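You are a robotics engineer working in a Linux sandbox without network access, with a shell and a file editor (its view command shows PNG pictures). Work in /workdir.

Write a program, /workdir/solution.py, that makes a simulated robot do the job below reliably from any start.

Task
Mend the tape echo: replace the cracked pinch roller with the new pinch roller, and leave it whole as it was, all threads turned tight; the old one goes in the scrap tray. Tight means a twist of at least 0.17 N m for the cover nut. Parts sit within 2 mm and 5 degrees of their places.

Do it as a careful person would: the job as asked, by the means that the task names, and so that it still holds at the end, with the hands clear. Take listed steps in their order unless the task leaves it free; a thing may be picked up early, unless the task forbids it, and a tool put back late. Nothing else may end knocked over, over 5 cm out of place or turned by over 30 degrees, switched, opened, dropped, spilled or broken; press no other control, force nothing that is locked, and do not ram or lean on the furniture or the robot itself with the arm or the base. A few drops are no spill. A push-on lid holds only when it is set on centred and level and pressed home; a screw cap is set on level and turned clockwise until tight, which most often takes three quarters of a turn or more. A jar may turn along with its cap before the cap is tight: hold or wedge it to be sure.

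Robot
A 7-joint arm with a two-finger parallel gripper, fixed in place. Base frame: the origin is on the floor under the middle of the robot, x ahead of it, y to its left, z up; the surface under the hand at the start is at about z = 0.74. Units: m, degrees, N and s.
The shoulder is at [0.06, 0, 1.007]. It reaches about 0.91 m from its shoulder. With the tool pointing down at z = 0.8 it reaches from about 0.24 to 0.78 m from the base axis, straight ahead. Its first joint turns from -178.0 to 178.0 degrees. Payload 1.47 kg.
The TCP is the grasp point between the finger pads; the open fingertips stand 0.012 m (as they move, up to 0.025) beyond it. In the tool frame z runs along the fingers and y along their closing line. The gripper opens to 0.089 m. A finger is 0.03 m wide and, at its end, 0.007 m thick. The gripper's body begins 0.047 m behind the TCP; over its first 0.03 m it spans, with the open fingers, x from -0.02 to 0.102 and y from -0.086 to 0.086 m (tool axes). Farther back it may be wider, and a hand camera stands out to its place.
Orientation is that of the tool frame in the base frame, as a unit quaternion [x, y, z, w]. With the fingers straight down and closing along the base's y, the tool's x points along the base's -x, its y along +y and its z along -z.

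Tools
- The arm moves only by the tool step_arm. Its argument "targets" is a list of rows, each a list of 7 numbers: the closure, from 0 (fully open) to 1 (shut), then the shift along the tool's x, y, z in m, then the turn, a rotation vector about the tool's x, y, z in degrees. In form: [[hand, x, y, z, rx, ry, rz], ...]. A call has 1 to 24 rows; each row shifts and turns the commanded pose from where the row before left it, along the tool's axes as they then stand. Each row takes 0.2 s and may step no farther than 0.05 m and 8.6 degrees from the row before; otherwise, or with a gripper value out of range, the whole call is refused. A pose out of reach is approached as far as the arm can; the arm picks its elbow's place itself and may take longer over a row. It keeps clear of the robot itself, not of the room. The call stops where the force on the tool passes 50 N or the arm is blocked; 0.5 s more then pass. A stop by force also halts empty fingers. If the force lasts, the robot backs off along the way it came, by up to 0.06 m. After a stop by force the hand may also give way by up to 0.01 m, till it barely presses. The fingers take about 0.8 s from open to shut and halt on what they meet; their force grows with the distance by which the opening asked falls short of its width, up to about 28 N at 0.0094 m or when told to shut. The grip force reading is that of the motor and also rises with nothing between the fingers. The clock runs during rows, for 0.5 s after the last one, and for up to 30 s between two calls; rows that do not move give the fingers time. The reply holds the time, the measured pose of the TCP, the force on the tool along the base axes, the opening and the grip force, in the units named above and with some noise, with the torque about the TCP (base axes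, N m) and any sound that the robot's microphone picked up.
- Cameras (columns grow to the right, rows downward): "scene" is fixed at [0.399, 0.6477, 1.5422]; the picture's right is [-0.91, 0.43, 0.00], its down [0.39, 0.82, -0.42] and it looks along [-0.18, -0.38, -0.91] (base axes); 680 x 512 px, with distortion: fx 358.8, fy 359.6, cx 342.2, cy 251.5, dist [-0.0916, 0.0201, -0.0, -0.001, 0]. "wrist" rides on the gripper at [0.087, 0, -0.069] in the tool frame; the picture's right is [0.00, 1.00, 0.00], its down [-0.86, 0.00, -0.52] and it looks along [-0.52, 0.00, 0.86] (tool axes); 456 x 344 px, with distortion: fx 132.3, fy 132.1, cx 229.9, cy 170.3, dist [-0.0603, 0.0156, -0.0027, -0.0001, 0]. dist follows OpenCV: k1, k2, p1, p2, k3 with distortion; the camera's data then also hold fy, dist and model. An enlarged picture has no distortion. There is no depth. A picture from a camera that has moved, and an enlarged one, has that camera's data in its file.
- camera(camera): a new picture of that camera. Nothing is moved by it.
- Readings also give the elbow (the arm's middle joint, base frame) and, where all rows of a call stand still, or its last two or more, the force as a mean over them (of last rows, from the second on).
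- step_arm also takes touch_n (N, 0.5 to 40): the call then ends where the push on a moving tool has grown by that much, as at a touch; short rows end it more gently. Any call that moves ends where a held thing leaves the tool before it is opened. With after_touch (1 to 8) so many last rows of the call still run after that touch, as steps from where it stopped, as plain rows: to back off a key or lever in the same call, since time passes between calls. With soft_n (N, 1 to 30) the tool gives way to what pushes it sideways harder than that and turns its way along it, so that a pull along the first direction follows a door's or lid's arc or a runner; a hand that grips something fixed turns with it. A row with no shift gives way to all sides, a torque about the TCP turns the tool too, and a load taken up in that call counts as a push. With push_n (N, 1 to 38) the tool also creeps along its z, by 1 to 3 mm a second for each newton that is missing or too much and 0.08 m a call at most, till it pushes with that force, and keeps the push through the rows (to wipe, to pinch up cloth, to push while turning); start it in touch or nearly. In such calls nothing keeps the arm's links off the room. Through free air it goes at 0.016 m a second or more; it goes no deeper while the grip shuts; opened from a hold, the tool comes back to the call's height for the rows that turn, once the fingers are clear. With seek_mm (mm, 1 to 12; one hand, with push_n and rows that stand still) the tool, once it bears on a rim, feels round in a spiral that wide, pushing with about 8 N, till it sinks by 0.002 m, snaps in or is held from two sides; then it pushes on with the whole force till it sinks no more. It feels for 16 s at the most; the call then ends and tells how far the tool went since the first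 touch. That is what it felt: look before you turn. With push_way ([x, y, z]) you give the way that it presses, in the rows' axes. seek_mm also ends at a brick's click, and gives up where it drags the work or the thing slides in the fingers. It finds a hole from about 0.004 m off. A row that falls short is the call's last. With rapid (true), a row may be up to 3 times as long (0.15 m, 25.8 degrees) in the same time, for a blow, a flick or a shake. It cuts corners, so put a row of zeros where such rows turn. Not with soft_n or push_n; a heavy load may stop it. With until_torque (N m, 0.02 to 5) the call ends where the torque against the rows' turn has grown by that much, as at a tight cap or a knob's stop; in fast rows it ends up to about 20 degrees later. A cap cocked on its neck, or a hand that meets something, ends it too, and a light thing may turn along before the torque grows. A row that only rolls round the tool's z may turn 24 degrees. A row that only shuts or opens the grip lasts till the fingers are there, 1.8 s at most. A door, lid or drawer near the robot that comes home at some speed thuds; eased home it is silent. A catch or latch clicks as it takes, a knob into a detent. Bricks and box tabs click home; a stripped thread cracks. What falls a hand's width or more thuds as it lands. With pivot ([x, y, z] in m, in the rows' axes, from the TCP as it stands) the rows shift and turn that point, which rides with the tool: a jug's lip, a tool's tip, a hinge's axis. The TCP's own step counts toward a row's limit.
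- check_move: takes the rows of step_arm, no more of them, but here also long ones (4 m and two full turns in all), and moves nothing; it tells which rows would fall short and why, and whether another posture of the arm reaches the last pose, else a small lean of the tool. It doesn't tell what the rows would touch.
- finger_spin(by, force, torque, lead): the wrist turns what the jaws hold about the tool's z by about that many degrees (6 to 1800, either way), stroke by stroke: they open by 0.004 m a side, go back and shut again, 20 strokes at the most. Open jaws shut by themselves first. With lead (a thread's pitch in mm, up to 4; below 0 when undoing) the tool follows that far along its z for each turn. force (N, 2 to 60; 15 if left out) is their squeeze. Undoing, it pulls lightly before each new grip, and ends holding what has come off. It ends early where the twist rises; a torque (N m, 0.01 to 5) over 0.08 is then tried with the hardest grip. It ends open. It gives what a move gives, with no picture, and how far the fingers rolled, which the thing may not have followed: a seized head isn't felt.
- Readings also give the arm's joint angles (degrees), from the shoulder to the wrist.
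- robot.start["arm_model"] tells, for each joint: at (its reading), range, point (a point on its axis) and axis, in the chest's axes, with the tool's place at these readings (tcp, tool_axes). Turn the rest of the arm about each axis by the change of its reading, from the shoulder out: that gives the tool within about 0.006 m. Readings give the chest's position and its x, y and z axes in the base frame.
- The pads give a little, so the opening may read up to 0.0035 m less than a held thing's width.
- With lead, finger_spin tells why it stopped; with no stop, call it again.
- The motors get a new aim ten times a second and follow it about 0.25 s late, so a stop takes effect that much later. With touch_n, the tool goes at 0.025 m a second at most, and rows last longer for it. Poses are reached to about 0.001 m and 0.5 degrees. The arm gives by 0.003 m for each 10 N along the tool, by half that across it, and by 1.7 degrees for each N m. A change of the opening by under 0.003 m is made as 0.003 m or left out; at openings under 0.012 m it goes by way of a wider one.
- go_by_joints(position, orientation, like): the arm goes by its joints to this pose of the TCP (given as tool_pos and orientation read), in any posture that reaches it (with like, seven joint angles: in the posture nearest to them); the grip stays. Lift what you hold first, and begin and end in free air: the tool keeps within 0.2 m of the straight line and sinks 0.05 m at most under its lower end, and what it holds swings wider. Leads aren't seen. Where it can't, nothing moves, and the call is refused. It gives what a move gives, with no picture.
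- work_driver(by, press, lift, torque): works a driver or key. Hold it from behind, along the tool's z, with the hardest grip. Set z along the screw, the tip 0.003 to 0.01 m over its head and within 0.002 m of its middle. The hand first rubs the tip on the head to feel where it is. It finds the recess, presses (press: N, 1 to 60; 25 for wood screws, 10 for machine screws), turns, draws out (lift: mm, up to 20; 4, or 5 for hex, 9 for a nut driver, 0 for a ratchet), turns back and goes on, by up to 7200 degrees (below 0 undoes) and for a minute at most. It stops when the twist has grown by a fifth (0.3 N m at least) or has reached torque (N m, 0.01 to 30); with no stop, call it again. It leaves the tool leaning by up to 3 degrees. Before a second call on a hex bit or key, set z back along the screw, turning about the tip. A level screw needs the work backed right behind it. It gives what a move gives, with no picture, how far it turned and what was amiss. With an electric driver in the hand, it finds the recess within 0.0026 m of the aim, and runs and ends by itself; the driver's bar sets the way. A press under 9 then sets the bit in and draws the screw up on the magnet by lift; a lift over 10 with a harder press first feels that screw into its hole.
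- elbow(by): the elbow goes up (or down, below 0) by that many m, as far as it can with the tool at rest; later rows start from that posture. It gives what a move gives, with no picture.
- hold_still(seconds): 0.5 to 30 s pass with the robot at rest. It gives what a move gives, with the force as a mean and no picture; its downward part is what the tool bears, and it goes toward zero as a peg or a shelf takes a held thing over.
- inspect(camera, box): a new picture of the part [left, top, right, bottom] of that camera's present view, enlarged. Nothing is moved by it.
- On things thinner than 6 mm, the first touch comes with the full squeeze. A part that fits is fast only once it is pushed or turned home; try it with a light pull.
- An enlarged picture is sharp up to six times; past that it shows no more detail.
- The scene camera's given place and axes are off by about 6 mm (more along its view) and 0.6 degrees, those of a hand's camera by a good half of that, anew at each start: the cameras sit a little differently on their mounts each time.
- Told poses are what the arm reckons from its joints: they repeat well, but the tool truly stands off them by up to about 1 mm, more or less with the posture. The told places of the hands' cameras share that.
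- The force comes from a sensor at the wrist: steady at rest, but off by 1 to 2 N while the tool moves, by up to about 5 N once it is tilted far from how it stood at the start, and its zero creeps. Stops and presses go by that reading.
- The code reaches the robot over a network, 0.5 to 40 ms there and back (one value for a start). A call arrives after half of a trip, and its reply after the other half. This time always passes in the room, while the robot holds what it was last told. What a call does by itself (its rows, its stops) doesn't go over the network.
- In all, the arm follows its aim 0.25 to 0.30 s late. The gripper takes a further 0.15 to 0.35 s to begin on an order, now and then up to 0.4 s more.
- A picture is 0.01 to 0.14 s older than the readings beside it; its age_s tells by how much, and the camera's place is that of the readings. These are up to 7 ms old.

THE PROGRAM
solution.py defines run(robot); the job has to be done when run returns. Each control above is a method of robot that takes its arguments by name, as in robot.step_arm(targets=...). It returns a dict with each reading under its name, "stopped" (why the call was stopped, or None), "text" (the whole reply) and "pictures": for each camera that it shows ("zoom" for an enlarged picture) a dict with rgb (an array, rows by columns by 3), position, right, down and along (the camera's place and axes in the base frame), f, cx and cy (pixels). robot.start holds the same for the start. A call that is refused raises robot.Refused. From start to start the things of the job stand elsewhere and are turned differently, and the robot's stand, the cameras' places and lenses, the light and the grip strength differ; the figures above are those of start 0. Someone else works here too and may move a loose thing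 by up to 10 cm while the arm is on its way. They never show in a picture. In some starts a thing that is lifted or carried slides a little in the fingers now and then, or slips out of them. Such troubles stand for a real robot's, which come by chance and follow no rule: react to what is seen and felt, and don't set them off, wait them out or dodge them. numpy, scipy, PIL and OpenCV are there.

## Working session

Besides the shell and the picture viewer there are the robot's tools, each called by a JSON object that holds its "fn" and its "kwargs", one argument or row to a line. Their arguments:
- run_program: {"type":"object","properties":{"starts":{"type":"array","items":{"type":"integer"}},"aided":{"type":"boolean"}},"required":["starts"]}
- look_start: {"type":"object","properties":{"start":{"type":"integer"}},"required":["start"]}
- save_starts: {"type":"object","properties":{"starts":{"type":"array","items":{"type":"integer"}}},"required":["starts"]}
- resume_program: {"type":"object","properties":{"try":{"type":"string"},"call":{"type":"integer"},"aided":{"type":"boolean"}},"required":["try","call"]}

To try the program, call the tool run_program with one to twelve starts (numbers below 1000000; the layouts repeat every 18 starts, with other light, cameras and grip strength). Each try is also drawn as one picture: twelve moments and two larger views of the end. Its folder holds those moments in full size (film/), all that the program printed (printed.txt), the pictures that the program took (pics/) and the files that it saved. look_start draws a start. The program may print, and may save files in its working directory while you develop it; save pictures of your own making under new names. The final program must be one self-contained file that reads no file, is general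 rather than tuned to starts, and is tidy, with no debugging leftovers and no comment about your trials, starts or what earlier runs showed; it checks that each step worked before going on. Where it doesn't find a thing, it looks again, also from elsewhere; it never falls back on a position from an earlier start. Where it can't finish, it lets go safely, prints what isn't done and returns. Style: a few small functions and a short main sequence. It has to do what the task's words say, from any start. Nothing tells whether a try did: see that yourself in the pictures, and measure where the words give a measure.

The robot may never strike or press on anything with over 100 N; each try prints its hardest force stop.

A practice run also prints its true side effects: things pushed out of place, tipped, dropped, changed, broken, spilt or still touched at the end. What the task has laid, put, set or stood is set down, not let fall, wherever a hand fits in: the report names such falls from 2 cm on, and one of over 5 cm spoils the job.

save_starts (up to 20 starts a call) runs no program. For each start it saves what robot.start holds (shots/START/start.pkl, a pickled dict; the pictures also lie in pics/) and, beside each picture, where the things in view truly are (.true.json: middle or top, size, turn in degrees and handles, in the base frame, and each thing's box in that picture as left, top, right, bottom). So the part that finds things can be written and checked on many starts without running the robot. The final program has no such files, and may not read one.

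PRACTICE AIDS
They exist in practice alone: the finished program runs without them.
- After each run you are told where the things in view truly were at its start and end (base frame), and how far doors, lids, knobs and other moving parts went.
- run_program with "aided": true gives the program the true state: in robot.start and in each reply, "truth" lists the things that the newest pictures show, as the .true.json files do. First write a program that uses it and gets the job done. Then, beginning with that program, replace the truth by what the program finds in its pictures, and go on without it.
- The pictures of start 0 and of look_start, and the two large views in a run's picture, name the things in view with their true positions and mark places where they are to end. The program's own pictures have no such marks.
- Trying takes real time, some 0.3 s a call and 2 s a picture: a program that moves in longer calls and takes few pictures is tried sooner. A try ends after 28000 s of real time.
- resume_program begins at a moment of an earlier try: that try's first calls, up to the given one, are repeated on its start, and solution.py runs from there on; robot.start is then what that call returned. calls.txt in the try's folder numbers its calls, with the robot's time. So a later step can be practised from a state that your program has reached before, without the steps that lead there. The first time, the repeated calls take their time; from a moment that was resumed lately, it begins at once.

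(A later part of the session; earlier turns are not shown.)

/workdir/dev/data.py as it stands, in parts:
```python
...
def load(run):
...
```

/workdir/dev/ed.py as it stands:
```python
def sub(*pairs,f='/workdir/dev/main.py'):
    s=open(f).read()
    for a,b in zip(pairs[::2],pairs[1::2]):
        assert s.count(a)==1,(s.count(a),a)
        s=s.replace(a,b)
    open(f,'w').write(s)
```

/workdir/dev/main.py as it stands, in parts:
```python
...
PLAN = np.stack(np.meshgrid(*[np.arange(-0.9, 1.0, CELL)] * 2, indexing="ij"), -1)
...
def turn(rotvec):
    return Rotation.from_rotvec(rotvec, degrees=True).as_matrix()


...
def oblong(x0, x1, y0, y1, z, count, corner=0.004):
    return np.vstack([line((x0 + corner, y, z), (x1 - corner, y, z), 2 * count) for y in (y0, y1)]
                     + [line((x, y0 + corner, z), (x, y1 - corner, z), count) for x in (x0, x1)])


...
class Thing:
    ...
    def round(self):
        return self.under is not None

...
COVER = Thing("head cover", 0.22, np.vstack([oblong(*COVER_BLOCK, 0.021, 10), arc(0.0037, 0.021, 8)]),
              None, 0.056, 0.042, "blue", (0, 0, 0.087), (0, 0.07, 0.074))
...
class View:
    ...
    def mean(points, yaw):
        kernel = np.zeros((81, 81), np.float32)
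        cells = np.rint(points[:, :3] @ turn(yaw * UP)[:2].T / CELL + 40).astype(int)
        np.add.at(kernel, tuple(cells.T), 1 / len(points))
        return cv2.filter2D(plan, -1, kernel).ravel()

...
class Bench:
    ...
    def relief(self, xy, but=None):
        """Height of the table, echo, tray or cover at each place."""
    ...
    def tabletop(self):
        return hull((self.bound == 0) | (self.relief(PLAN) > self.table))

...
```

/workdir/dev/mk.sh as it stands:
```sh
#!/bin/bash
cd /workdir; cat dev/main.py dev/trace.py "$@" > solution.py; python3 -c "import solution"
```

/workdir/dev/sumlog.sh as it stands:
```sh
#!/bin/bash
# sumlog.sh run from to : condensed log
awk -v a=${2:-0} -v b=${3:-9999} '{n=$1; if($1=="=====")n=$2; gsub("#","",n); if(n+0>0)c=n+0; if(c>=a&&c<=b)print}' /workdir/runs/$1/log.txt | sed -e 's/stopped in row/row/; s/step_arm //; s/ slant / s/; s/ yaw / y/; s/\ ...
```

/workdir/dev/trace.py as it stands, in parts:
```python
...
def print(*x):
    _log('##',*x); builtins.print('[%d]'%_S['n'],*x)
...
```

```bash
cd /workdir; for r in runs/01[89]* runs/024*; do echo $r; awk '/=====/{s=$3" "$4" "$5} /seek_mm/{print "   ",s, prev; print "      ", $0} {prev=$0}' $r/log.txt | cut -c1-190; done
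```

```text
runs/018_start1
    screw_on cover nut    408 step_arm {'touch_n': 2.5} t 777.0 [0.4238, -0.0625, 0.8869] F [0.0, 0.2, -0.1] w 0.0239 gf 27.5 stopped in row 12: touch   
          409 step_arm {'push_n': 6, 'seek_mm': 3} t 783.8 [0.4232, -0.0622, 0.8803] F [0.0, 0.7, 0.6] w 0.0239 gf 27.8 stopped in row 4: it sank and bears again, or is held from t   
runs/018_start8
runs/019_start2
runs/019_start3
runs/019_start4
    put_back new roller    267 step_arm {'touch_n': 2.5} t 524.0 [0.3917, 0.3889, 0.8631] F [0.4, -1.2, 0.0] w 0.0227 gf 27.5 stopped in row 5: touch   
          268 step_arm {'push_n': 6, 'seek_mm': 3} t 528.0 [0.3909, 0.3883, 0.8423] F [0.6, -1.1, 0.6] w 0.0227 gf 28.0 stopped in row 4: it sank and bears again, or is held from t   
    press_on roller cap    330 step_arm {'touch_n': 2.5} t 606.6 [0.3922, 0.3893, 0.8641] F [0.4, -1.4, 0.3] w 0.0189 gf 28.2 stopped in row 12: touch   
          331 step_arm {'push_n': 6, 'seek_mm': 3} t 613.4 [0.3916, 0.388, 0.8589] F [0.4, -0.1, 0.5] w 0.0189 gf 28.4 stopped in row 4: it sank and bears again, or is held from t   
runs/019_start8
    put_back new roller    287 step_arm {'touch_n': 2.5} t 581.3 [0.551, -0.027, 0.8645] F [0.0, 0.0, 0.4] w 0.0224 gf 27.8 stopped in row 4: touch   
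          288 step_arm {'push_n': 6, 'seek_mm': 3} t 597.9 [0.5497, -0.0256, 0.8432] F [-0.7, -0.4, 1.1] w 0.0224 gf 27.8 stopped in row 4: it sank and bears again, or is held from t   
    press_on roller cap    320 step_arm {'touch_n': 2.5} t 636.7 [0.5515, -0.0268, 0.8645] F [0.3, -0.3, 0.4] w 0.0189 gf 28.0 stopped in row 13: touch   
          321 step_arm {'push_n': 6, 'seek_mm': 3} t 641.9 [0.55, -0.0253, 0.8587] F [-0.1, -0.7, 1.4] w 0.0189 gf 27.7 stopped in row 4: it sank and bears again, or is held from t   
runs/024_start0
    press_on roller cap    225 step_arm {'touch_n': 2.5} t 456.1 [0.4337, 0.3863, 0.8642] F [0.1, 0.0, 0.1] w 0.0189 gf 27.6 stopped in row 12: touch   
          226 step_arm {'push_n': 6, 'seek_mm': 3} t 460.8 [0.4316, 0.3867, 0.8584] F [0.5, 0.0, 0.8] w 0.0189 gf 27.9 stopped in row 4: it sank and bears again, or is held from t   
    screw_on cover nut    322 step_arm {'touch_n': 2.5} t 589.9 [0.4289, 0.4366, 0.8889] F [0.4, 0.5, 0.4] w 0.0224 gf 28.1 stopped in row 12: touch   
          323 step_arm {'push_n': 6, 'seek_mm': 3} t 601.7 [0.4209, 0.44, 0.8845] F [-0.2, -0.9, 0.2] w 0.0224 gf 27.7 stopped in row 4: it sank and bears again, or is held from t   
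runs/024_start2
    put_back new roller    220 step_arm {'touch_n': 2.5} t 447.5 [0.5786, -0.1261, 0.8629] F [-0.2, 0.6, -0.2] w 0.0216 gf 28.1 stopped in row 5: touch   
          221 step_arm {'push_n': 6, 'seek_mm': 3} t 451.5 [0.5777, -0.1253, 0.8422] F [0.3, 0.4, 0.2] w 0.0216 gf 27.8 stopped in row 4: it sank and bears again, or is held from t   
runs/024_start3
    put_back new roller    229 step_arm {'touch_n': 2.5} t 469.3 [0.583, 0.0299, 0.8641] F [-0.2, -0.2, 0.0] w 0.0211 gf 27.8 stopped in row 5: touch   
          230 step_arm {'push_n': 6, 'seek_mm': 3} t 478.3 [0.5823, 0.0297, 0.8437] F [0.3, -0.3, 0.8] w 0.0211 gf 28.6 stopped in row 4: it sank and bears again, or is held from t   
    press_on roller cap    261 step_arm {'touch_n': 2.5} t 513.2 [0.5834, 0.03, 0.8644] F [-0.3, 0.0, 0.6] w 0.0189 gf 27.8 stopped in row 13: touch   
          262 step_arm {'push_n': 6, 'seek_mm': 3} t 517.4 [0.582, 0.0292, 0.8587] F [-0.4, -0.2, 1.3] w 0.0189 gf 28.3 stopped in row 4: it sank and bears again, or is held from t   
runs/024_start5
    put_back new roller    194 step_arm {'touch_n': 2.5} t 442.2 [0.5055, 0.3926, 0.8632] F [-0.2, 0.0, -0.3] w 0.0225 gf 28.0 stopped in row 4: touch   
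          195 step_arm {'push_n': 6, 'seek_mm': 3} t 446.1 [0.5047, 0.3922, 0.842] F [0.0, 0.0, 0.4] w 0.0225 gf 27.3 stopped in row 4: it sank and bears again, or is held from t   
    press_on roller cap    222 step_arm {'touch_n': 2.5} t 476.1 [0.5064, 0.3925, 0.8644] F [-0.1, 0.2, 0.1] w 0.0189 gf 28.2 stopped in row 13: touch   
          223 step_arm {'push_n': 6, 'seek_mm': 3} t 480.9 [0.5046, 0.3928, 0.8585] F [0.8, -0.8, 0.7] w 0.0189 gf 28.0 stopped in row 4: it sank and bears again, or is held from t   
runs/024_start6
    screw_on cover nut    293 step_arm {'touch_n': 2.5} t 541.7 [0.4478, 0.3114, 0.8898] F [-0.5, -0.3, 1.0] w 0.0234 gf 28.1 stopped in row 13: touch   
          294 step_arm {'push_n': 6, 'seek_mm': 3} t 546.0 [0.4466, 0.3095, 0.8825] F [0.0, 0.6, 1.1] w 0.0231 gf 28.2 stopped in row 4: it sank and bears again, or is held from t   
runs/024_start7
    put_back new roller    199 step_arm {'touch_n': 2.5} t 435.7 [0.5442, -0.0639, 0.8639] F [0.5, 0.2, -0.1] w 0.0224 gf 27.8 stopped in row 4: touch   
          200 step_arm {'push_n': 6, 'seek_mm': 3} t 439.5 [0.5433, -0.0636, 0.8437] F [-0.3, 0.4, 0.6] w 0.0224 gf 27.7 stopped in row 4: it sank and bears again, or is held from t   
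    press_on roller cap    229 step_arm {'touch_n': 2.5} t 471.9 [0.5439, -0.0638, 0.8631] F [0.0, 0.3, 0.0] w 0.0189 gf 27.8 stopped in row 14: touch   
          230 step_arm {'push_n': 6, 'seek_mm': 3} t 479.5 [0.5427, -0.0639, 0.8584] F [0.6, 0.2, 0.7] w 0.0189 gf 27.6 stopped in row 4: it sank and bears again, or is held from t   
    screw_on cover nut    300 step_arm {'touch_n': 2.5} t 570.3 [0.5526, -0.0143, 0.888] F [0.0, 0.5, -0.2] w 0.0241 gf 27.8 stopped in row 13: touch   
          301 step_arm {'push_n': 6, 'seek_mm': 3} t 575.0 [0.5519, -0.0139, 0.8818] F [0.9, 0.7, 0.6] w 0.0241 gf 27.8 stopped in row 4: it sank and bears again, or is held from t   
```

```bash
cd /workdir/dev; cat > v1.py <<'EOF'
import glob,pickle,numpy as np,collections
import main as M
N={'cracked roller':'cracked pinch roller','new roller':'new pinch roller'}
allr=collections.defaultdict(list)
for r in sorted(glob.glob('../runs/024*')+glob.glob('../runs/019_start[48]')+glob.glob('../runs/018_start1')):
    rec=pickle.load(open(r+'/rec.pkl','rb')); log=open(r+'/log.txt').read().split('\n')
    holds={int(l.split()[0][1:]) for l in log if ' hold [' in l}
    T=rec[-1][9]['tape echo']; 
    out=collections.defaultdict(list)
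    for n,name,p,R,q,eye,axes,f,c,truth in rec:
        if n<45 or q<0.45: continue
        E=truth['tape echo']; RE=M.turn(E['turn']*M.UP) if 'turn' in E else None
        if RE is None: print(E.keys()); break
        if name=='tape echo':
            e=(p-(np.array(E['centre'])-RE@[0,0.036,0]))@RE; out['echo%d'%(eye[2]>1.02)].append(e[:2])
        else:
            t=truth.get(N.get(name,name))
            if not t: continue
            e=(p-t['centre'])@RE
            if np.linalg.norm(e)>0.004 or abs(-axes[0]@RE[:,0])<0.95 or p[2]<0.8: continue
            out[('hold ' if n in holds else 'seen%d '%(eye[2]>0.97))+name.split()[-1]].append(e[:2])
    print(r[8:],' '.join('%s %s'%(k,(np.mean(v,0)*1000).round(1)) for k,v in sorted(out.items())))
    for k,v in out.items(): allr[k].append(np.mean(v,0))
for k,v in sorted(allr.items()): print(k,(np.mean(v,0)*1000).round(2),(np.std(v,0)*1000).round(2))
print(rec[-1][9]['tape echo'], rec[-1][9]['roller cap'])
EOF
python3 v1.py
```

```text
dict_keys(['name', 'centre', 'size', 'yaw', 'tilt', 'foot_top_z'])
018_start1 
dict_keys(['name', 'centre', 'size', 'yaw', 'tilt', 'foot_top_z'])
019_start4 
dict_keys(['name', 'centre', 'size', 'yaw', 'tilt', 'foot_top_z'])
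019_start8 
dict_keys(['name', 'centre', 'size', 'yaw', 'tilt', 'foot_top_z'])
024_start0 
dict_keys(['name', 'centre', 'size', 'yaw', 'tilt', 'foot_top_z'])
024_start2 
dict_keys(['name', 'centre', 'size', 'yaw', 'tilt', 'foot_top_z'])
024_start3 
dict_keys(['name', 'centre', 'size', 'yaw', 'tilt', 'foot_top_z'])
024_start5 
dict_keys(['name', 'centre', 'size', 'yaw', 'tilt', 'foot_top_z'])
024_start6 
dict_keys(['name', 'centre', 'size', 'yaw', 'tilt', 'foot_top_z'])
024_start7 
{'name': 'tape echo', 'centre': [0.588, -0.016, 0.8], 'size': [0.25, 0.165, 0.121], 'yaw': -93.0, 'tilt': 0, 'foot_top_z': [0.74, 0.861]} {'name': 'roller cap', 'centre': [0.544, -0.064, 0.836], 'size': [0.019, 0.019, 0.011], 'yaw': -82.0, 'tilt': 0, 'foot_top_z': [0.831, 0.842]}
```

```bash
cd /workdir/dev; sed -i "s/E\['turn'\]/E['yaw']/; s/if 'turn' in E/if 'yaw' in E/" v1.py; python3 v1.py | tail -22 | cut -c1-330
```

```text
018_start1 echo0 [0.2 0.7] echo1 [0.1 1.2] hold cap [-0.3  0.3] hold nut [0.  0.3] hold roller [-0.1  0.2] seen0 nut [0.3 1. ] seen0 roller [-0.1  0.9] seen1 cap [0. 0.] seen1 nut [0.2 0.7] seen1 roller [-0.   0.8]
019_start4 echo0 [0.5 0.1] echo1 [0.5 0.7] hold cap [ 0.3 -0.6] hold nut [-0.2 -0.1] hold roller [ 0.4 -0.2] seen0 cap [ 0.5 -0.7] seen0 roller [ 0.7 -0.4] seen1 cap [ 0.  -0.3] seen1 cover [-0.2 -0.6] seen1 nut [-0.  -0.2] seen1 roller [ 0.3 -0.4]
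019_start8 echo0 [ 0.7 -0.6] echo1 [0.9 0.6] hold cap [ 0.2 -0.3] hold nut [0.6 0.2] hold roller [ 0.1 -0.3] seen0 nut [ 0.2 -0.2] seen0 roller [ 0.1 -0.6] seen1 cap [ 0.2 -0.1] seen1 cover [0.5 0.4] seen1 nut [0.2 0.2] seen1 roller [ 0.7 -0.1]
024_start0 echo0 [-0.4  0.2] echo1 [-0.1  0.5] hold cap [ 0.2 -0.7] hold nut [-0.1 -0.2] hold roller [-0.  -0.1] seen0 cap [ 0.4 -0.7] seen0 nut [-0.3  0.3] seen0 roller [ 0.1 -0.7] seen1 cap [ 0.4 -0.5] seen1 cover [0.3 0. ] seen1 nut [ 0.5 -0.2] seen1 roller [ 0.8 -0.4]
024_start2 echo0 [ 0.3 -0.5] echo1 [ 0.6 -0.2] hold cap [ 0.3 -0.6] hold nut [ 0.3 -0.8] hold roller [ 0.2 -0.9] seen0 cap [ 0.7 -1.1] seen0 nut [ 0.7 -0.9] seen0 roller [ 0.9 -0.9] seen1 cap [ 1.1 -0.8] seen1 cover [ 0.5 -0.5] seen1 nut [ 0.5 -0.8] seen1 roller [ 1.  -0.4]
024_start3 echo0 [-0.2  0.2] echo1 [-0.2  0.8] hold cap [ 0.4 -1. ] hold nut [ 0.4 -0.8] hold roller [ 0.2 -0.4] seen0 cap [ 0.2 -1.1] seen0 nut [-0.1  0. ] seen0 roller [ 0.3 -0.8] seen1 cap [ 0.  -0.5] seen1 cover [-0.2 -0.9] seen1 nut [-0.  -0.5] seen1 roller [ 0.3 -0.4]
024_start5 echo0 [ 0.7 -0.9] echo1 [1. 0.] hold cap [ 0.5 -1.4] hold nut [ 1.  -0.8] hold roller [ 0.8 -0.9] seen0 cap [ 1.1 -1.8] seen0 nut [ 0.8 -1. ] seen0 roller [ 0.9 -1.3] seen1 cap [ 1.  -1.1] seen1 cover [ 1.2 -1.4] seen1 nut [ 0.6 -1.3] seen1 roller [ 1.4 -1.2]
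024_start6 echo0 [0.3 1. ] echo1 [0.5 0.7] hold cap [ 0.2 -0.5] hold nut [ 0.1 -1.4] hold roller [0.1 0.1] seen0 cap [ 0.4 -0.2] seen0 nut [-0.  1.] seen0 roller [ 0.7 -0. ] seen1 cap [ 0.4 -0.2] seen1 cover [0.1 0.1] seen1 nut [0.4 0.5] seen1 roller [0.6 0.1]
024_start7 echo0 [-0.3  0.5] echo1 [-0.2  0.5] hold cap [-0.2 -0.7] hold nut [-0.5 -0.5] hold roller [-0.7 -0.3] seen0 cap [-0.3 -0.1] seen0 nut [-0.6  0.3] seen0 roller [-0.4  0.1] seen1 cap [-0.5 -0.3] seen1 cover [-0.1  0.1] seen1 nut [0.  0.4] seen1 roller [-0.2 -0.1]
echo0 [0.2  0.05] [0.38 0.59]
echo1 [0.37 0.53] [0.44 0.39]
hold cap [ 0.18 -0.61] [0.23 0.44]
hold nut [ 0.18 -0.44] [0.42 0.52]
hold roller [ 0.11 -0.32] [0.38 0.35]
seen0 cap [ 0.43 -0.83] [0.4  0.53]
seen0 nut [0.11 0.07] [0.44 0.71]
seen0 roller [ 0.38 -0.41] [0.44 0.62]
seen1 cap [ 0.3  -0.42] [0.48 0.34]
seen1 cover [ 0.26 -0.33] [0.43 0.56]
seen1 nut [ 0.25 -0.15] [0.24 0.62]
seen1 roller [ 0.53 -0.23] [0.47 0.5 ]
{'name': 'tape echo', 'centre': [0.588, -0.016, 0.8], 'size': [0.25, 0.165, 0.121], 'yaw': -93.0, 'tilt': 0, 'foot_top_z': [0.74, 0.861]} {'name': 'roller cap', 'centre': [0.544, -0.064, 0.836], 'size': [0.019, 0.019, 0.011], 'yaw': -82.0, 'tilt': 0, 'foot_top_z': [0.831, 0.842]}
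```

```bash
cd /workdir/dev; python3 - <<'EOF'
s=open('v1.py').read()
s=s.replace("out['echo%d'%(eye[2]>1.02)]","out['echo%d %s'%(eye[2]>1.02,'shut' if truth['head cover']['centre'][2]<0.83 else 'open')]")
open('v1.py','w').write(s)
EOF
python3 v1.py | grep '^echo'
```

```text
echo0 open [ 0.11 -0.01] [0.38 0.72]
echo0 shut [0.36 0.14] [0.43 0.39]
echo1 open [0.35 0.58] [0.44 0.4 ]
echo1 shut [0.45 0.32] [0.45 0.29]
```

```bash
cd /workdir/dev; python3 - <<'EOF'
from ed import sub
sub("DECK = oblong(-0.118, 0.118, -0.039, 0.1113, 0.0655, 10)","DECK = oblong(-0.118, 0.118, -0.038, 0.1123, 0.0655, 10)",
"oblong(-0.0987, 0.0987, 0.042, 0.0988, 0.074, 4)","oblong(-0.0987, 0.0987, 0.043, 0.0998, 0.074, 4)",
"oblong(-0.0811, 0.0811, -0.0243, 0.0243, 0.0688, 8)","oblong(-0.0811, 0.0811, -0.0234, 0.0252, 0.0688, 8)",
"z, top = self.relief(PLAN, but), self.tabletop()","z, top = np.maximum(self.relief(PLAN, but), self.relief(PLAN, COVER)), self.tabletop()")
EOF
./mk.sh
```

```text
(no output)
```

{"fn": "run_program", "kwargs": {
  "starts": [9,10,11,12,13,14,15,16,17],
  "aided": true
}}

```text
start 9: the program ran to its end; ended at 788 s after 326 calls; force stops 0; side effects: none; picture: runs/026_start9/film.png
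truly, at the start (base frame, m): tape echo middle [0.568, -0.074, 0.8], turned -69.0 degrees; new pinch roller middle [0.336, 0.076, 0.747], turned 115.0 degrees; head cover middle [0.535, -0.086, 0.827], turned -69.0 degrees; cover nut middle [0.535, -0.086, 0.855], turned -69.0 degrees; scrap tray top [0.458, 0.166, 0.744], turned 24.0 degrees; tape echo mix knob middle [0.514, -0.184, 0.778], turned to 135.0 degrees (shut 0.0, open 270.0); tape echo repeat knob middle [0.499, -0.145, 0.778], turned to 135.0 degrees (shut 0.0, open 270.0); badge tin middle [0.37, -0.315, 0.749], turned -78.0 degrees; tape echo time knob middle [0.484, -0.105, 0.778], turned to 135.0 degrees (shut 0.0, open 270.0); memory stick pack middle [0.47, -0.315, 0.748], turned -6.0 degrees; blue card box left front ear middle [0.382, -0.401, 0.741], turned to -0.0 degrees (shut 90.0, open 0.0); cased cassette middle [0.6, -0.328, 0.775], turned 0.0 degrees; blue card box left side middle [0.483, -0.401, 0.741], turned to 0.0 degrees (shut 90.0, open 0.0); blue card box left back ear middle [0.582, -0.401, 0.741], turned to 0.0 degrees (shut 90.0, open 0.0)
truly, at the end (base frame, m): tape echo middle [0.568, -0.074, 0.8], turned -69.0 degrees; head cover middle [0.536, -0.087, 0.827], turned -70.0 degrees; cover nut middle [0.535, -0.086, 0.855], turned -98.0 degrees; cracked pinch roller middle [0.46, 0.167, 0.751], turned 0.0 degrees; scrap tray top [0.458, 0.166, 0.744], turned 24.0 degrees; tape echo time knob middle [0.484, -0.105, 0.778], turned to 135.0 degrees (shut 0.0, open 270.0); tape echo repeat knob middle [0.499, -0.144, 0.778], turned to 135.0 degrees (shut 0.0, open 270.0); tape echo mix knob middle [0.514, -0.184, 0.778], turned to 135.0 degrees (shut 0.0, open 270.0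); cased cassette middle [0.6, -0.328, 0.775], turned 0.0 degrees; memory stick pack middle [0.47, -0.315, 0.748], turned -6.0 degrees; scrap tray middle [0.458, 0.166, 0.753], turned 24.0 degrees; tape echo leaflet middle [0.836, 0.039, 0.873], turned -88.0 degrees; badge tin middle [0.37, -0.315, 0.749], turned -78.0 degrees; blue card box left back ear middle [0.582, -0.401, 0.741], turned to 0.0 degrees (shut 90.0, open 0.0); blue card box left side middle [0.483, -0.401, 0.741], turned to 0.0 degrees (shut 90.0, open 0.0); blue card box left front ear middle [0.382, -0.401, 0.741], turned to -0.0 degrees (shut 90.0, open 0.0)
truly, parts that move: tape echo mix knob turns from 0 (shut) to 270 (open) degrees: 135 at the start, 135 to 135 on the way, 135 at the end; tape echo repeat knob turns from 0 (shut) to 270 (open) degrees: 135 at the start, 135 to 135 on the way, 135 at the end; tape echo time knob turns from 0 (shut) to 270 (open) degrees: 135 at the start, 135 to 135 on the way, 135 at the end; blue card box left front ear turns from 90 (shut) to 0 (open) degrees: -0 at the start, -0 to -0 on the way, -0 at the end; blue card box left side turns from 90 (shut) to 0 (open) degrees: 0 at the start, 0 to 0 on the way, 0 at the end; blue card box left back ear turns from 90 (shut) to 0 (open) degrees: 0 at the start, 0 to 0 on the way, 0 at the end; blue card box left lid wing turns from 90 (shut) to 0 (open) degrees: 0 at the start, 0 to 0 on the way, 0 at the end
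[326] The tape echo is mended.

start 10: the program ran to its end; ended at 820 s after 344 calls; force stops 0; side effects: none; picture: runs/026_start10/film.png
truly, at the start (base frame, m): tape echo middle [0.454, 0.449, 0.8], turned -33.0 degrees; new pinch roller middle [0.169, 0.584, 0.747], turned -104.0 degrees; head cover middle [0.435, 0.42, 0.827], turned -33.0 degrees; cover nut middle [0.435, 0.42, 0.855], turned -33.0 degrees; scrap tray top [0.276, 0.635, 0.744], turned -26.0 degrees; tape echo time knob middle [0.406, 0.374, 0.778], turned to 135.0 degrees (shut 0.0, open 270.0); tape echo repeat knob middle [0.442, 0.351, 0.778], turned to 135.0 degrees (shut 0.0, open 270.0); scrap tray middle [0.276, 0.635, 0.753], turned -26.0 degrees; tape echo mix knob middle [0.477, 0.329, 0.778], turned to 135.0 degrees (shut 0.0, open 270.0)
truly, at the end (base frame, m): tape echo middle [0.454, 0.449, 0.8], turned -33.0 degrees; head cover middle [0.435, 0.42, 0.827], turned -33.0 degrees; cover nut middle [0.435, 0.419, 0.855], turned -106.0 degrees; cracked pinch roller middle [0.276, 0.635, 0.751], turned -14.0 degrees; scrap tray top [0.276, 0.635, 0.744], turned -26.0 degrees; tape echo time knob middle [0.406, 0.374, 0.778], turned to 135.0 degrees (shut 0.0, open 270.0); tape echo repeat knob middle [0.442, 0.351, 0.778], turned to 135.0 degrees (shut 0.0, open 270.0); tape echo mix knob middle [0.477, 0.329, 0.778], turned to 135.0 degrees (shut 0.0, open 270.0); memory stick pack middle [0.59, 0.216, 0.748], turned 39.0 degrees; cased cassette middle [0.692, 0.298, 0.775], turned 45.0 degrees; scrap tray middle [0.276, 0.635, 0.753], turned -26.0 degrees; badge tin middle [0.52, 0.145, 0.749], turned -33.0 degrees; tape echo leaflet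 middle [0.499, 0.771, 0.873], turned -47.0 degrees; blue card box left side middle [0.661, 0.164, 0.741], turned to 0.0 degrees (shut 90.0, open 0.0); blue card box left back ear middle [0.73, 0.234, 0.741], turned to 0.0 degrees (shut 90.0, open 0.0)
truly, parts that move: tape echo time knob turns from 0 (shut) to 270 (open) degrees: 135 at the start, 135 to 135 on the way, 135 at the end; tape echo repeat knob turns from 0 (shut) to 270 (open) degrees: 135 at the start, 135 to 135 on the way, 135 at the end; tape echo mix knob turns from 0 (shut) to 270 (open) degrees: 135 at the start, 135 to 135 on the way, 135 at the end; blue card box left side turns from 90 (shut) to 0 (open) degrees: 0 at the start, 0 to 0 on the way, 0 at the end; blue card box left back ear turns from 90 (shut) to 0 (open) degrees: 0 at the start, 0 to 0 on the way, 0 at the end; blue card box left front ear turns from 90 (shut) to 0 (open) degrees: -0 at the start, -0 to -0 on the way, -0 at the end; blue card box left lid wing turns from 90 (shut) to 0 (open) degrees: 0 at the start, 0 to 0 on the way, 0 at the end
[240] Setback: the roller cap is not seen in its place
[344] The tape echo is mended.

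start 11: the program ran to its end; ended at 733 s after 300 calls; force stops 0; side effects: none; picture: runs/026_start11/film.png
truly, at the start (base frame, m): tape echo middle [0.485, 0.074, 0.8], turned -142.0 degrees; new pinch roller middle [0.475, 0.263, 0.747], turned 79.0 degrees; head cover middle [0.463, 0.102, 0.827], turned -142.0 degrees; cover nut middle [0.463, 0.102, 0.855], turned -142.0 degrees; scrap tray top [0.56, 0.305, 0.744], turned -90.0 degrees
truly, at the end (base frame, m): tape echo middle [0.485, 0.074, 0.8], turned -142.0 degrees; head cover middle [0.464, 0.102, 0.827], turned -142.0 degrees; cover nut middle [0.463, 0.102, 0.855], turned -3.0 degrees; cracked pinch roller middle [0.56, 0.306, 0.751], turned -59.0 degrees; scrap tray top [0.56, 0.305, 0.744], turned -90.0 degrees; tape echo time knob middle [0.43, 0.144, 0.778], turned to 135.0 degrees (shut 0.0, open 270.0); tape echo repeat knob middle [0.397, 0.118, 0.778], turned to 135.0 degrees (shut 0.0, open 270.0); tape echo mix knob middle [0.364, 0.092, 0.778], turned to 135.0 degrees (shut 0.0, open 270.0); scrap tray middle [0.56, 0.305, 0.753], turned -90.0 degrees; tape echo leaflet middle [0.794, 0.119, 0.873], turned -99.0 degrees; memory stick pack middle [0.47, -0.215, 0.748], turned -6.0 degrees; badge tin middle [0.37, -0.215, 0.749], turned -78.0 degrees; cased cassette middle [0.6, -0.228, 0.775], turned 0.0 degrees
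truly, parts that move: tape echo time knob turns from 0 (shut) to 270 (open) degrees: 135 at the start, 135 to 135 on the way, 135 at the end; tape echo repeat knob turns from 0 (shut) to 270 (open) degrees: 135 at the start, 135 to 135 on the way, 135 at the end; tape echo mix knob turns from 0 (shut) to 270 (open) degrees: 135 at the start, 135 to 135 on the way, 135 at the end; blue card box left front ear turns from 90 (shut) to 0 (open) degrees: -0 at the start, -0 to -0 on the way, -0 at the end; blue card box left side turns from 90 (shut) to 0 (open) degrees: 0 at the start, 0 to 0 on the way, 0 at the end; blue card box left back ear turns from 90 (shut) to 0 (open) degrees: 0 at the start, 0 to 0 on the way, 0 at the end
[300] The tape echo is mended.

start 12: the program ran to its end; ended at 771 s after 307 calls; force stops 0; side effects: none; picture: runs/026_start12/film.png
truly, at the start (base frame, m): tape echo middle [0.449, 0.346, 0.8], turned -3.0 degrees; new pinch roller middle [0.327, 0.624, 0.747], turned -36.0 degrees; head cover middle [0.447, 0.311, 0.827], turned -3.0 degrees; cover nut middle [0.447, 0.311, 0.855], turned -3.0 degrees; scrap tray top [0.127, 0.57, 0.744], turned 131.0 degrees; scrap tray middle [0.127, 0.57, 0.753], turned 131.0 degrees
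truly, at the end (base frame, m): tape echo middle [0.449, 0.346, 0.8], turned -3.0 degrees; head cover middle [0.448, 0.31, 0.827], turned -3.0 degrees; cover nut middle [0.447, 0.311, 0.855], turned -25.0 degrees; cracked pinch roller middle [0.127, 0.572, 0.751], turned -30.0 degrees; scrap tray top [0.127, 0.57, 0.744], turned 131.0 degrees; tape echo time knob middle [0.444, 0.257, 0.778], turned to 135.0 degrees (shut 0.0, open 270.0); tape echo repeat knob middle [0.486, 0.255, 0.778], turned to 135.0 degrees (shut 0.0, open 270.0); tape echo mix knob middle [0.528, 0.253, 0.778], turned to 135.0 degrees (shut 0.0, open 270.0); memory stick pack middle [0.59, 0.216, 0.748], turned 39.0 degrees; badge tin middle [0.52, 0.145, 0.749], turned -33.0 degrees; cased cassette middle [0.692, 0.298, 0.775], turned 45.0 degrees; blue card box left side middle [0.661, 0.164, 0.741], turned to 0.0 degrees (shut 90.0, open 0.0); blue card box left front ear middle [0.589, 0.092, 0.741], turned to -0.0 degrees (shut 90.0, open 0.0); tape echo leaflet middle [0.55, 0.626, 0.873], turned -48.0 degrees; blue card box left back ear middle [0.73, 0.234, 0.741], turned to 0.0 degrees (shut 90.0, open 0.0); blue card box left lid wing middle [0.806, 0.296, 0.741], turned to 0.0 degrees (shut 90.0, open 0.0)
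truly, parts that move: blue card box left side turns from 90 (shut) to 0 (open) degrees: 0 at the start, 0 to 0 on the way, 0 at the end; blue card box left front ear turns from 90 (shut) to 0 (open) degrees: -0 at the start, -0 to -0 on the way, -0 at the end; tape echo repeat knob turns from 0 (shut) to 270 (open) degrees: 135 at the start, 135 to 135 on the way, 135 at the end; tape echo mix knob turns from 0 (shut) to 270 (open) degrees: 135 at the start, 135 to 135 on the way, 135 at the end; tape echo time knob turns from 0 (shut) to 270 (open) degrees: 135 at the start, 135 to 135 on the way, 135 at the end; blue card box left back ear turns from 90 (shut) to 0 (open) degrees: 0 at the start, 0 to 0 on the way, 0 at the end; blue card box left lid wing turns from 90 (shut) to 0 (open) degrees: 0 at the start, 0 to 0 on the way, 0 at the end; blue card box front wall turns from 90 (shut) to 0 (open) degrees: -0 at the start, -0 to -0 on the way, -0 at the end
[307] The tape echo is mended.

start 13: the program ran to its end; ended at 739 s after 295 calls; force stops 0; side effects: none; picture: runs/026_start13/film.png
truly, at the start (base frame, m): tape echo middle [0.447, 0.119, 0.8], turned -97.0 degrees; new pinch roller middle [0.513, 0.474, 0.747], turned 156.0 degrees; head cover middle [0.412, 0.123, 0.827], turned -97.0 degrees; cover nut middle [0.412, 0.123, 0.855], turned -97.0 degrees; scrap tray top [0.35, 0.387, 0.744], turned -141.0 degrees; scrap tray middle [0.35, 0.387, 0.753], turned -141.0 degrees
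truly, at the end (base frame, m): tape echo middle [0.447, 0.119, 0.8], turned -97.0 degrees; head cover middle [0.412, 0.124, 0.827], turned -97.0 degrees; cover nut middle [0.412, 0.123, 0.855], turned -118.0 degrees; cracked pinch roller middle [0.349, 0.387, 0.751], turned -91.0 degrees; scrap tray top [0.35, 0.387, 0.744], turned -141.0 degrees; tape echo time knob middle [0.358, 0.13, 0.778], turned to 135.0 degrees (shut 0.0, open 270.0); tape echo repeat knob middle [0.353, 0.088, 0.778], turned to 135.0 degrees (shut 0.0, open 270.0); tape echo mix knob middle [0.348, 0.047, 0.778], turned to 135.0 degrees (shut 0.0, open 270.0); badge tin middle [0.37, -0.065, 0.749], turned -78.0 degrees; memory stick pack middle [0.47, -0.065, 0.748], turned -6.0 degrees; cased cassette middle [0.6, -0.079, 0.775], turned 0.0 degrees; scrap tray middle [0.35, 0.387, 0.753], turned -141.0 degrees; tape echo leaflet middle [0.708, 0.27, 0.873], turned -93.0 degrees; blue card box left front ear middle [0.382, -0.151, 0.741], turned to -0.0 degrees (shut 90.0, open 0.0); blue card box left side middle [0.483, -0.151, 0.741], turned to 0.0 degrees (shut 90.0, open 0.0); blue card box left back ear middle [0.582, -0.151, 0.741], turned to 0.0 degrees (shut 90.0, open 0.0)
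truly, parts that move: tape echo time knob turns from 0 (shut) to 270 (open) degrees: 135 at the start, 135 to 135 on the way, 135 at the end; tape echo repeat knob turns from 0 (shut) to 270 (open) degrees: 135 at the start, 135 to 135 on the way, 135 at the end; tape echo mix knob turns from 0 (shut) to 270 (open) degrees: 135 at the start, 135 to 135 on the way, 135 at the end; blue card box left front ear turns from 90 (shut) to 0 (open) degrees: -0 at the start, -0 to -0 on the way, -0 at the end; blue card box left side turns from 90 (shut) to 0 (open) degrees: 0 at the start, 0 to 0 on the way, 0 at the end; blue card box left back ear turns from 90 (shut) to 0 (open) degrees: 0 at the start, 0 to 0 on the way, 0 at the end; blue card box front wall turns from 90 (shut) to 0 (open) degrees: -0 at the start, -0 to -0 on the way, -0 at the end
[295] The tape echo is mended.

start 14: the program ran to its end; ended at 725 s after 303 calls; force stops 0; side effects: none; picture: runs/026_start14/film.png
truly, at the start (base frame, m): tape echo middle [0.448, -0.052, 0.8], turned -115.0 degrees; new pinch roller middle [0.386, 0.128, 0.747], turned -122.0 degrees; head cover middle [0.415, -0.038, 0.827], turned -115.0 degrees; cover nut middle [0.415, -0.038, 0.855], turned -115.0 degrees; scrap tray top [0.508, 0.196, 0.744], turned 23.0 degrees; tape echo time knob middle [0.366, -0.015, 0.778], turned to 135.0 degrees (shut 0.0, open 270.0); tape echo repeat knob middle [0.349, -0.053, 0.778], turned to 135.0 degrees (shut 0.0, open 270.0); tape echo mix knob middle [0.331, -0.091, 0.778], turned to 135.0 degrees (shut 0.0, open 270.0); scrap tray middle [0.508, 0.196, 0.753], turned 23.0 degrees
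truly, at the end (base frame, m): tape echo middle [0.447, -0.052, 0.8], turned -115.0 degrees; head cover middle [0.415, -0.037, 0.827], turned -115.0 degrees; cover nut middle [0.415, -0.037, 0.855], turned 34.0 degrees; cracked pinch roller middle [0.507, 0.196, 0.751], turned -15.0 degrees; scrap tray top [0.508, 0.196, 0.744], turned 23.0 degrees; tape echo time knob middle [0.366, -0.015, 0.778], turned to 135.0 degrees (shut 0.0, open 270.0); tape echo repeat knob middle [0.349, -0.053, 0.778], turned to 135.0 degrees (shut 0.0, open 270.0); tape echo mix knob middle [0.331, -0.091, 0.778], turned to 135.0 degrees (shut 0.0, open 270.0); scrap tray middle [0.508, 0.196, 0.753], turned 23.0 degrees; badge tin middle [0.37, -0.315, 0.749], turned -78.0 degrees; memory stick pack middle [0.47, -0.315, 0.748], turned -6.0 degrees; tape echo leaflet middle [0.756, 0.109, 0.873], turned -104.0 degrees; cased cassette middle [0.6, -0.328, 0.775], turned 0.0 degrees; blue card box left front ear middle [0.382, -0.401, 0.741], turned to -0.0 degrees (shut 90.0, open 0.0); blue card box left side middle [0.483, -0.401, 0.741], turned to 0.0 degrees (shut 90.0, open 0.0)
truly, parts that move: tape echo time knob turns from 0 (shut) to 270 (open) degrees: 135 at the start, 135 to 135 on the way, 135 at the end; tape echo repeat knob turns from 0 (shut) to 270 (open) degrees: 135 at the start, 135 to 135 on the way, 135 at the end; tape echo mix knob turns from 0 (shut) to 270 (open) degrees: 135 at the start, 135 to 135 on the way, 135 at the end; blue card box left back ear turns from 90 (shut) to 0 (open) degrees: 0 at the start, 0 to 0 on the way, 0 at the end; blue card box left lid wing turns from 90 (shut) to 0 (open) degrees: 0 at the start, 0 to 0 on the way, 0 at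 the end; blue card box left side turns from 90 (shut) to 0 (open) degrees: 0 at the start, 0 to 0 on the way, 0 at the end; blue card box left front ear turns from 90 (shut) to 0 (open) degrees: -0 at the start, -0 to -0 on the way, -0 at the end; blue card box back wall turns from 90 (shut) to 0 (open) degrees: -0 at the start, -0 to -0 on the way, -0 at the end
[303] The tape echo is mended.

start 15: the program ran to its end; ended at 763 s after 305 calls; force stops 0; side effects: none; picture: runs/026_start15/film.png
truly, at the start (base frame, m): tape echo middle [0.367, 0.468, 0.8], turned -19.0 degrees; new pinch roller middle [0.146, 0.536, 0.747], turned -97.0 degrees; head cover middle [0.356, 0.435, 0.827], turned -19.0 degrees; cover nut middle [0.356, 0.435, 0.855], turned -19.0 degrees; scrap tray top [0.106, 0.673, 0.744], turned 47.0 degrees; tape echo time knob middle [0.339, 0.383, 0.778], turned to 135.0 degrees (shut 0.0, open 270.0); tape echo repeat knob middle [0.379, 0.37, 0.778], turned to 135.0 degrees (shut 0.0, open 270.0); tape echo mix knob middle [0.418, 0.357, 0.778], turned to 135.0 degrees (shut 0.0, open 270.0)
truly, at the end (base frame, m): tape echo middle [0.367, 0.468, 0.8], turned -19.0 degrees; head cover middle [0.355, 0.434, 0.827], turned -19.0 degrees; cover nut middle [0.356, 0.435, 0.855], turned -111.0 degrees; cracked pinch roller middle [0.105, 0.674, 0.751], turned 45.0 degrees; scrap tray top [0.106, 0.673, 0.744], turned 47.0 degrees; tape echo time knob middle [0.339, 0.383, 0.778], turned to 135.0 degrees (shut 0.0, open 270.0); tape echo repeat knob middle [0.378, 0.37, 0.778], turned to 135.0 degrees (shut 0.0, open 270.0); tape echo mix knob middle [0.418, 0.357, 0.778], turned to 135.0 degrees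 (shut 0.0, open 270.0); memory stick pack middle [0.484, 0.251, 0.748], turned 39.0 degrees; cased cassette middle [0.586, 0.333, 0.775], turned 45.0 degrees; badge tin middle [0.414, 0.18, 0.749], turned -33.0 degrees; tape echo leaflet middle [0.546, 0.695, 0.873], turned -36.0 degrees; blue card box left side middle [0.554, 0.2, 0.741], turned to 0.0 degrees (shut 90.0, open 0.0); blue card box left back ear middle [0.624, 0.269, 0.741], turned to 0.0 degrees (shut 90.0, open 0.0); blue card box left front ear middle [0.483, 0.128, 0.741], turned to -0.0 degrees (shut 90.0, open 0.0); scrap tray middle [0.106, 0.673, 0.753], turned 47.0 degrees
truly, parts that move: tape echo time knob turns from 0 (shut) to 270 (open) degrees: 135 at the start, 135 to 135 on the way, 135 at the end; tape echo repeat knob turns from 0 (shut) to 270 (open) degrees: 135 at the start, 135 to 135 on the way, 135 at the end; tape echo mix knob turns from 0 (shut) to 270 (open) degrees: 135 at the start, 135 to 135 on the way, 135 at the end; blue card box left back ear turns from 90 (shut) to 0 (open) degrees: 0 at the start, 0 to 0 on the way, 0 at the end; blue card box left side turns from 90 (shut) to 0 (open) degrees: 0 at the start, 0 to 0 on the way, 0 at the end; blue card box left lid wing turns from 90 (shut) to 0 (open) degrees: 0 at the start, 0 to 0 on the way, 0 at the end; blue card box left front ear turns from 90 (shut) to 0 (open) degrees: -0 at the start, -0 to -0 on the way, -0 at the end
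[305] The tape echo is mended.

start 16: the program ran to its end; ended at 787 s after 311 calls; force stops 0; side effects: none; picture: runs/026_start16/film.png
truly, at the start (base frame, m): tape echo middle [0.436, 0.308, 0.8], turned -56.0 degrees; new pinch roller middle [0.343, 0.622, 0.747], turned -119.0 degrees; head cover middle [0.406, 0.288, 0.827], turned -56.0 degrees; cover nut middle [0.406, 0.288, 0.855], turned -56.0 degrees; scrap tray top [0.467, 0.527, 0.744], turned 117.0 degrees; tape echo time knob middle [0.362, 0.258, 0.778], turned to 135.0 degrees (shut 0.0, open 270.0); tape echo repeat knob middle [0.385, 0.223, 0.778], turned to 135.0 degrees (shut 0.0, open 270.0)
truly, at the end (base frame, m): tape echo middle [0.436, 0.308, 0.8], turned -56.0 degrees; head cover middle [0.406, 0.287, 0.827], turned -56.0 degrees; cover nut middle [0.406, 0.288, 0.855], turned -130.0 degrees; cracked pinch roller middle [0.468, 0.526, 0.751], turned 105.0 degrees; scrap tray top [0.468, 0.527, 0.744], turned 117.0 degrees; tape echo time knob middle [0.362, 0.257, 0.778], turned to 135.0 degrees (shut 0.0, open 270.0); tape echo repeat knob middle [0.385, 0.223, 0.778], turned to 135.0 degrees (shut 0.0, open 270.0); badge tin middle [0.555, 0.11, 0.749], turned -33.0 degrees; memory stick pack middle [0.626, 0.18, 0.748], turned 39.0 degrees; scrap tray middle [0.468, 0.527, 0.753], turned 117.0 degrees; cased cassette middle [0.727, 0.263, 0.775], turned 45.0 degrees; blue card box left front ear middle [0.624, 0.057, 0.741], turned to -0.0 degrees (shut 90.0, open 0.0); blue card box left side middle [0.696, 0.129, 0.741], turned to 0.0 degrees (shut 90.0, open 0.0); blue card box left back ear middle [0.766, 0.199, 0.741], turned to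 0.0 degrees (shut 90.0, open 0.0)
truly, parts that move: tape echo time knob turns from 0 (shut) to 270 (open) degrees: 135 at the start, 135 to 135 on the way, 135 at the end; tape echo repeat knob turns from 0 (shut) to 270 (open) degrees: 135 at the start, 135 to 135 on the way, 135 at the end; tape echo mix knob turns from 0 (shut) to 270 (open) degrees: 135 at the start, 135 to 135 on the way, 135 at the end; blue card box left front ear turns from 90 (shut) to 0 (open) degrees: -0 at the start, -0 to -0 on the way, -0 at the end; blue card box left side turns from 90 (shut) to 0 (open) degrees: 0 at the start, 0 to 0 on the way, 0 at the end; blue card box left back ear turns from 90 (shut) to 0 (open) degrees: 0 at the start, 0 to 0 on the way, 0 at the end; blue card box front wall turns from 90 (shut) to 0 (open) degrees: -0 at the start, -0 to -0 on the way, -0 at the end; blue card box wall top turns from 90 (shut) to 0 (open) degrees: -0 at the start, -0 to -0 on the way, -0 at the end
[311] The tape echo is mended.

start 17: the program ran to its end; ended at 760 s after 308 calls; force stops 0; side effects: none; picture: runs/026_start17/film.png
truly, at the start (base frame, m): tape echo middle [0.449, -0.098, 0.8], turned -62.0 degrees; new pinch roller middle [0.349, 0.173, 0.747], turned 59.0 degrees; head cover middle [0.418, -0.115, 0.827], turned -62.0 degrees; cover nut middle [0.418, -0.115, 0.855], turned -62.0 degrees; scrap tray top [0.545, 0.184, 0.744], turned -104.0 degrees; tape echo time knob middle [0.37, -0.14, 0.778], turned to 135.0 degrees (shut 0.0, open 270.0); tape echo repeat knob middle [0.39, -0.177, 0.778], turned to 135.0 degrees (shut 0.0, open 270.0); tape echo mix knob middle [0.41, -0.214, 0.778], turned to 135.0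 degrees (shut 0.0, open 270.0); badge tin middle [0.37, -0.315, 0.749], turned -78.0 degrees; memory stick pack middle [0.47, -0.315, 0.748], turned -6.0 degrees; scrap tray middle [0.545, 0.184, 0.753], turned -104.0 degrees; cased cassette middle [0.6, -0.328, 0.775], turned 0.0 degrees; blue card box left front ear middle [0.382, -0.401, 0.741], turned to -0.0 degrees (shut 90.0, open 0.0)
truly, at the end (base frame, m): tape echo middle [0.449, -0.098, 0.8], turned -62.0 degrees; head cover middle [0.417, -0.116, 0.827], turned -62.0 degrees; cover nut middle [0.418, -0.115, 0.855], turned -113.0 degrees; cracked pinch roller middle [0.547, 0.184, 0.751], turned -77.0 degrees; scrap tray top [0.545, 0.184, 0.744], turned -104.0 degrees; tape echo time knob middle [0.37, -0.14, 0.778], turned to 135.0 degrees (shut 0.0, open 270.0); tape echo repeat knob middle [0.39, -0.177, 0.778], turned to 135.0 degrees (shut 0.0, open 270.0); tape echo mix knob middle [0.41, -0.214, 0.778], turned to 135.0 degrees (shut 0.0, open 270.0); badge tin middle [0.37, -0.315, 0.749], turned -78.0 degrees; memory stick pack middle [0.47, -0.315, 0.748], turned -6.0 degrees; cased cassette middle [0.6, -0.328, 0.775], turned 0.0 degrees; blue card box left front ear middle [0.382, -0.401, 0.741], turned to -0.0 degrees (shut 90.0, open 0.0); blue card box left side middle [0.483, -0.401, 0.741], turned to 0.0 degrees (shut 90.0, open 0.0); scrap tray middle [0.545, 0.184, 0.753], turned -104.0 degrees; blue card box left back ear middle [0.582, -0.401, 0.741], turned to 0.0 degrees (shut 90.0, open 0.0)
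truly, parts that move: tape echo time knob turns from 0 (shut) to 270 (open) degrees: 135 at the start, 135 to 135 on the way, 135 at the end; tape echo repeat knob turns from 0 (shut) to 270 (open) degrees: 135 at the start, 135 to 135 on the way, 135 at the end; tape echo mix knob turns from 0 (shut) to 270 (open) degrees: 135 at the start, 135 to 135 on the way, 135 at the end; blue card box left front ear turns from 90 (shut) to 0 (open) degrees: -0 at the start, -0 to -0 on the way, -0 at the end; blue card box left back ear turns from 90 (shut) to 0 (open) degrees: 0 at the start, 0 to 0 on the way, 0 at the end; blue card box left side turns from 90 (shut) to 0 (open) degrees: 0 at the start, 0 to 0 on the way, 0 at the end; blue card box left lid wing turns from 90 (shut) to 0 (open) degrees: 0 at the start, 0 to 0 on the way, 0 at the end; blue card box back wall turns from 90 (shut) to 0 (open) degrees: -0 at the start, -0 to -0 on the way, -0 at the end
[308] The tape echo is mended.
```

```bash
cd /workdir; grep -c seek_mm runs/026*/log.txt | tr '\n' ' '; echo; dev/sumlog.sh 026_start10 222 280 150; grep -h "touch_top" runs/026*/log.txt | awk '{printf "%s/%s ", $3,$5}'
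```

```text
runs/026_start10/log.txt:1 runs/026_start11/log.txt:2 runs/026_start12/log.txt:2 runs/026_start13/log.txt:1 runs/026_start14/log.txt:2 runs/026_start15/log.txt:1 runs/026_start16/log.txt:2 runs/026_start17/log.txt:0 runs/026_start9/log.txt:1 
 224 {'touch_n': 2.5} t 467.8 [0.4717, 0.3831, 0.864] F [-0.1, 0.0, 0.6] w 0.0189 gf 27.7 row 12: touch 
 225 {'push_n': 6, 'seek_mm': 3} t 473.7 [0.4749, 0.3862, 0.8585] F [-0.3, 0.1, 1.3] w 0.0189 gf 28.0 row 4: it sank and bears again, or is held from 
 226 {'touch_n': 2.5} t 474.9 [0.4747, 0.3866, 0.8585] F [0.0, 0.2, 0.8] w 0.0189 gf 27.5 row 3: touch 
 231 {'touch_n': 2.5} t 482.1 [0.4751, 0.3872, 0.8669] F [0.1, 0.2, 0.3] w 0.0 gf 21.7 row 8: touch 
 231 touch_top 0.8426 vs 0.8429
 232 {'push_n': 14, 'soft_n': 2} t 484.2 [0.475, 0.3874, 0.8665] F [-0.1, -0.1, 13.5] w 0.0 gf 22.1 
 233 {'push_n': 20, 'soft_n': 2} t 486.4 [0.4749, 0.3875, 0.8662] F [-0.3, -0.8, 19.3] w 0.0 gf 22.4 
 234 {'push_n': 26, 'soft_n': 2} t 488.6 [0.4749, 0.3873, 0.866] F [0.1, -0.1, 25.0] w 0.0 gf 22.2 
 235 {'push_n': 32, 'soft_n': 2} t 490.7 [0.4746, 0.3869, 0.8651] F [-0.5, -1.4, 31.8] w 0.0 gf 21.8 snap 
 236 track [0.1 0. -9.8] F [5.7, 5.3, 15.6] [0.4747, 0.3869, 0.8653] 6
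 238 track [-5.1 -5.5 -14.2] F [-0.1, 0.0, -0.1] [0.4695, 0.3813, 0.8714] 7
 #240 roller cap q 0.83 [0.4743 0.3869 0.8359] s0 y160.0 err [0.3 -1.1 -0.1] tilt 0 M 0.52 
## Setback: the roller cap is not seen in its place
 #245 tape echo q 0.96 [0.4351 0.418 0.7399] s0 y-32.6 
 #247 roller cap q 0.65 [0.4746 0.3865 0.8359] s0 y86.3 err [0.6 -1.5 -0.1] tilt 0 M 0.42 
 249 best_stance roller cap at [0.4746 0.3865 0.8359] rel -14 lean 0 x 0.000 [65, 3, 0, 0, 0, 0]
 #253 roller cap q 0.84 [0.4746 0.3865 0.8359] s0 y127.1 err [0.6 -1.5 -0.1] tilt 0 M 0.59 
 257 track [4.3 3.2 2.8] F [0.4, 0.3, 0.3] [0.4789, 0.3902, 0.872] 13
 257 {'soft_n': 2} t 519.4 [0.4789, 0.3902, 0.872] F [0.4, 0.3, 0.3] w 0.0189 gf 28.4 pop 
 #258 roller cap q 0.75 [0.4777 0.3888 0.8505] s2 y41.0 err [0.7 -1.2 0.5] tilt 0 hold [-0.5 -0.1 21.5] tilt -1.5 kept 0.70 slid 0.75
 259 track [-1.7 -0.4 -2.8] F [0.1, -0.1, 0.0] [0.4724, 0.3855, 0.8821] 4
 #260 tape echo q 0.55 [0.433 0.4161 0.7398] s0 y-34.0 
 #261 roller cap q 0.75 [0.472 0.385 0.8605] s2 y-121.0 err [-0. -1. -0.5] tilt 3 hold [-0.5 -0.1 21.6] tilt -2.4 kept 0.73 slid 0.75
 269 {'touch_n': 2.5} t 533.6 [0.4752, 0.3874, 0.8588] F [-0.1, 0.1, 0.4] w 0.0189 gf 27.8 row 15: touch 
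 274 {'touch_n': 2.5} t 540.9 [0.4742, 0.3861, 0.8668] F [0.3, 0.0, 0.6] w 0.0 gf 21.9 row 9: touch 
 274 touch_top 0.8425 vs 0.8429
 275 {'push_n': 14, 'soft_n': 2} t 543.0 [0.4743, 0.3865, 0.8664] F [-0.5, -0.5, 13.9] w 0.0 gf 22.2 
 276 {'push_n': 20, 'soft_n': 2} t 545.2 [0.4741, 0.3865, 0.8662] F [-0.5, -0.9, 18.8] w 0.0 gf 22.0 
 277 {'push_n': 26, 'soft_n': 2} t 547.4 [0.4739, 0.3862, 0.866] F [-0.7, -0.4, 25.0] w 0.0 gf 22.0 
 278 {'push_n': 32, 'soft_n': 2} t 549.5 [0.4737, 0.3862, 0.8653] F [-0.8, -1.5, 31.8] w 0.0 gf 22.1 snap 
 279 track [0.3 -0.2 -9.8] F [5.5, 5.5, 15.2] [0.474, 0.386, 0.8655] 6
0.8619/0.8620 0.8426/0.8429 0.8425/0.8429 0.8616/0.8649 0.8623/0.8620 0.8429/0.8433 0.8621/0.8653 0.8616/0.8620 0.8426/0.8426 0.8616/0.8646 0.8623/0.8620 0.8430/0.8433 0.8622/0.8653 0.8621/0.8620 0.8430/0.8431 0.8622/0.8651 0.8613/0.8620 0.8420/0.8423 0.8612/0.8643 0.8617/0.8620 0.8425/0.8427 0.8618/0.8647 0.8621/0.8620 0.8430/0.8431 0.8622/0.8651 0.8622/0.8620 0.8429/0.8432 0.8622/0.8652 
```

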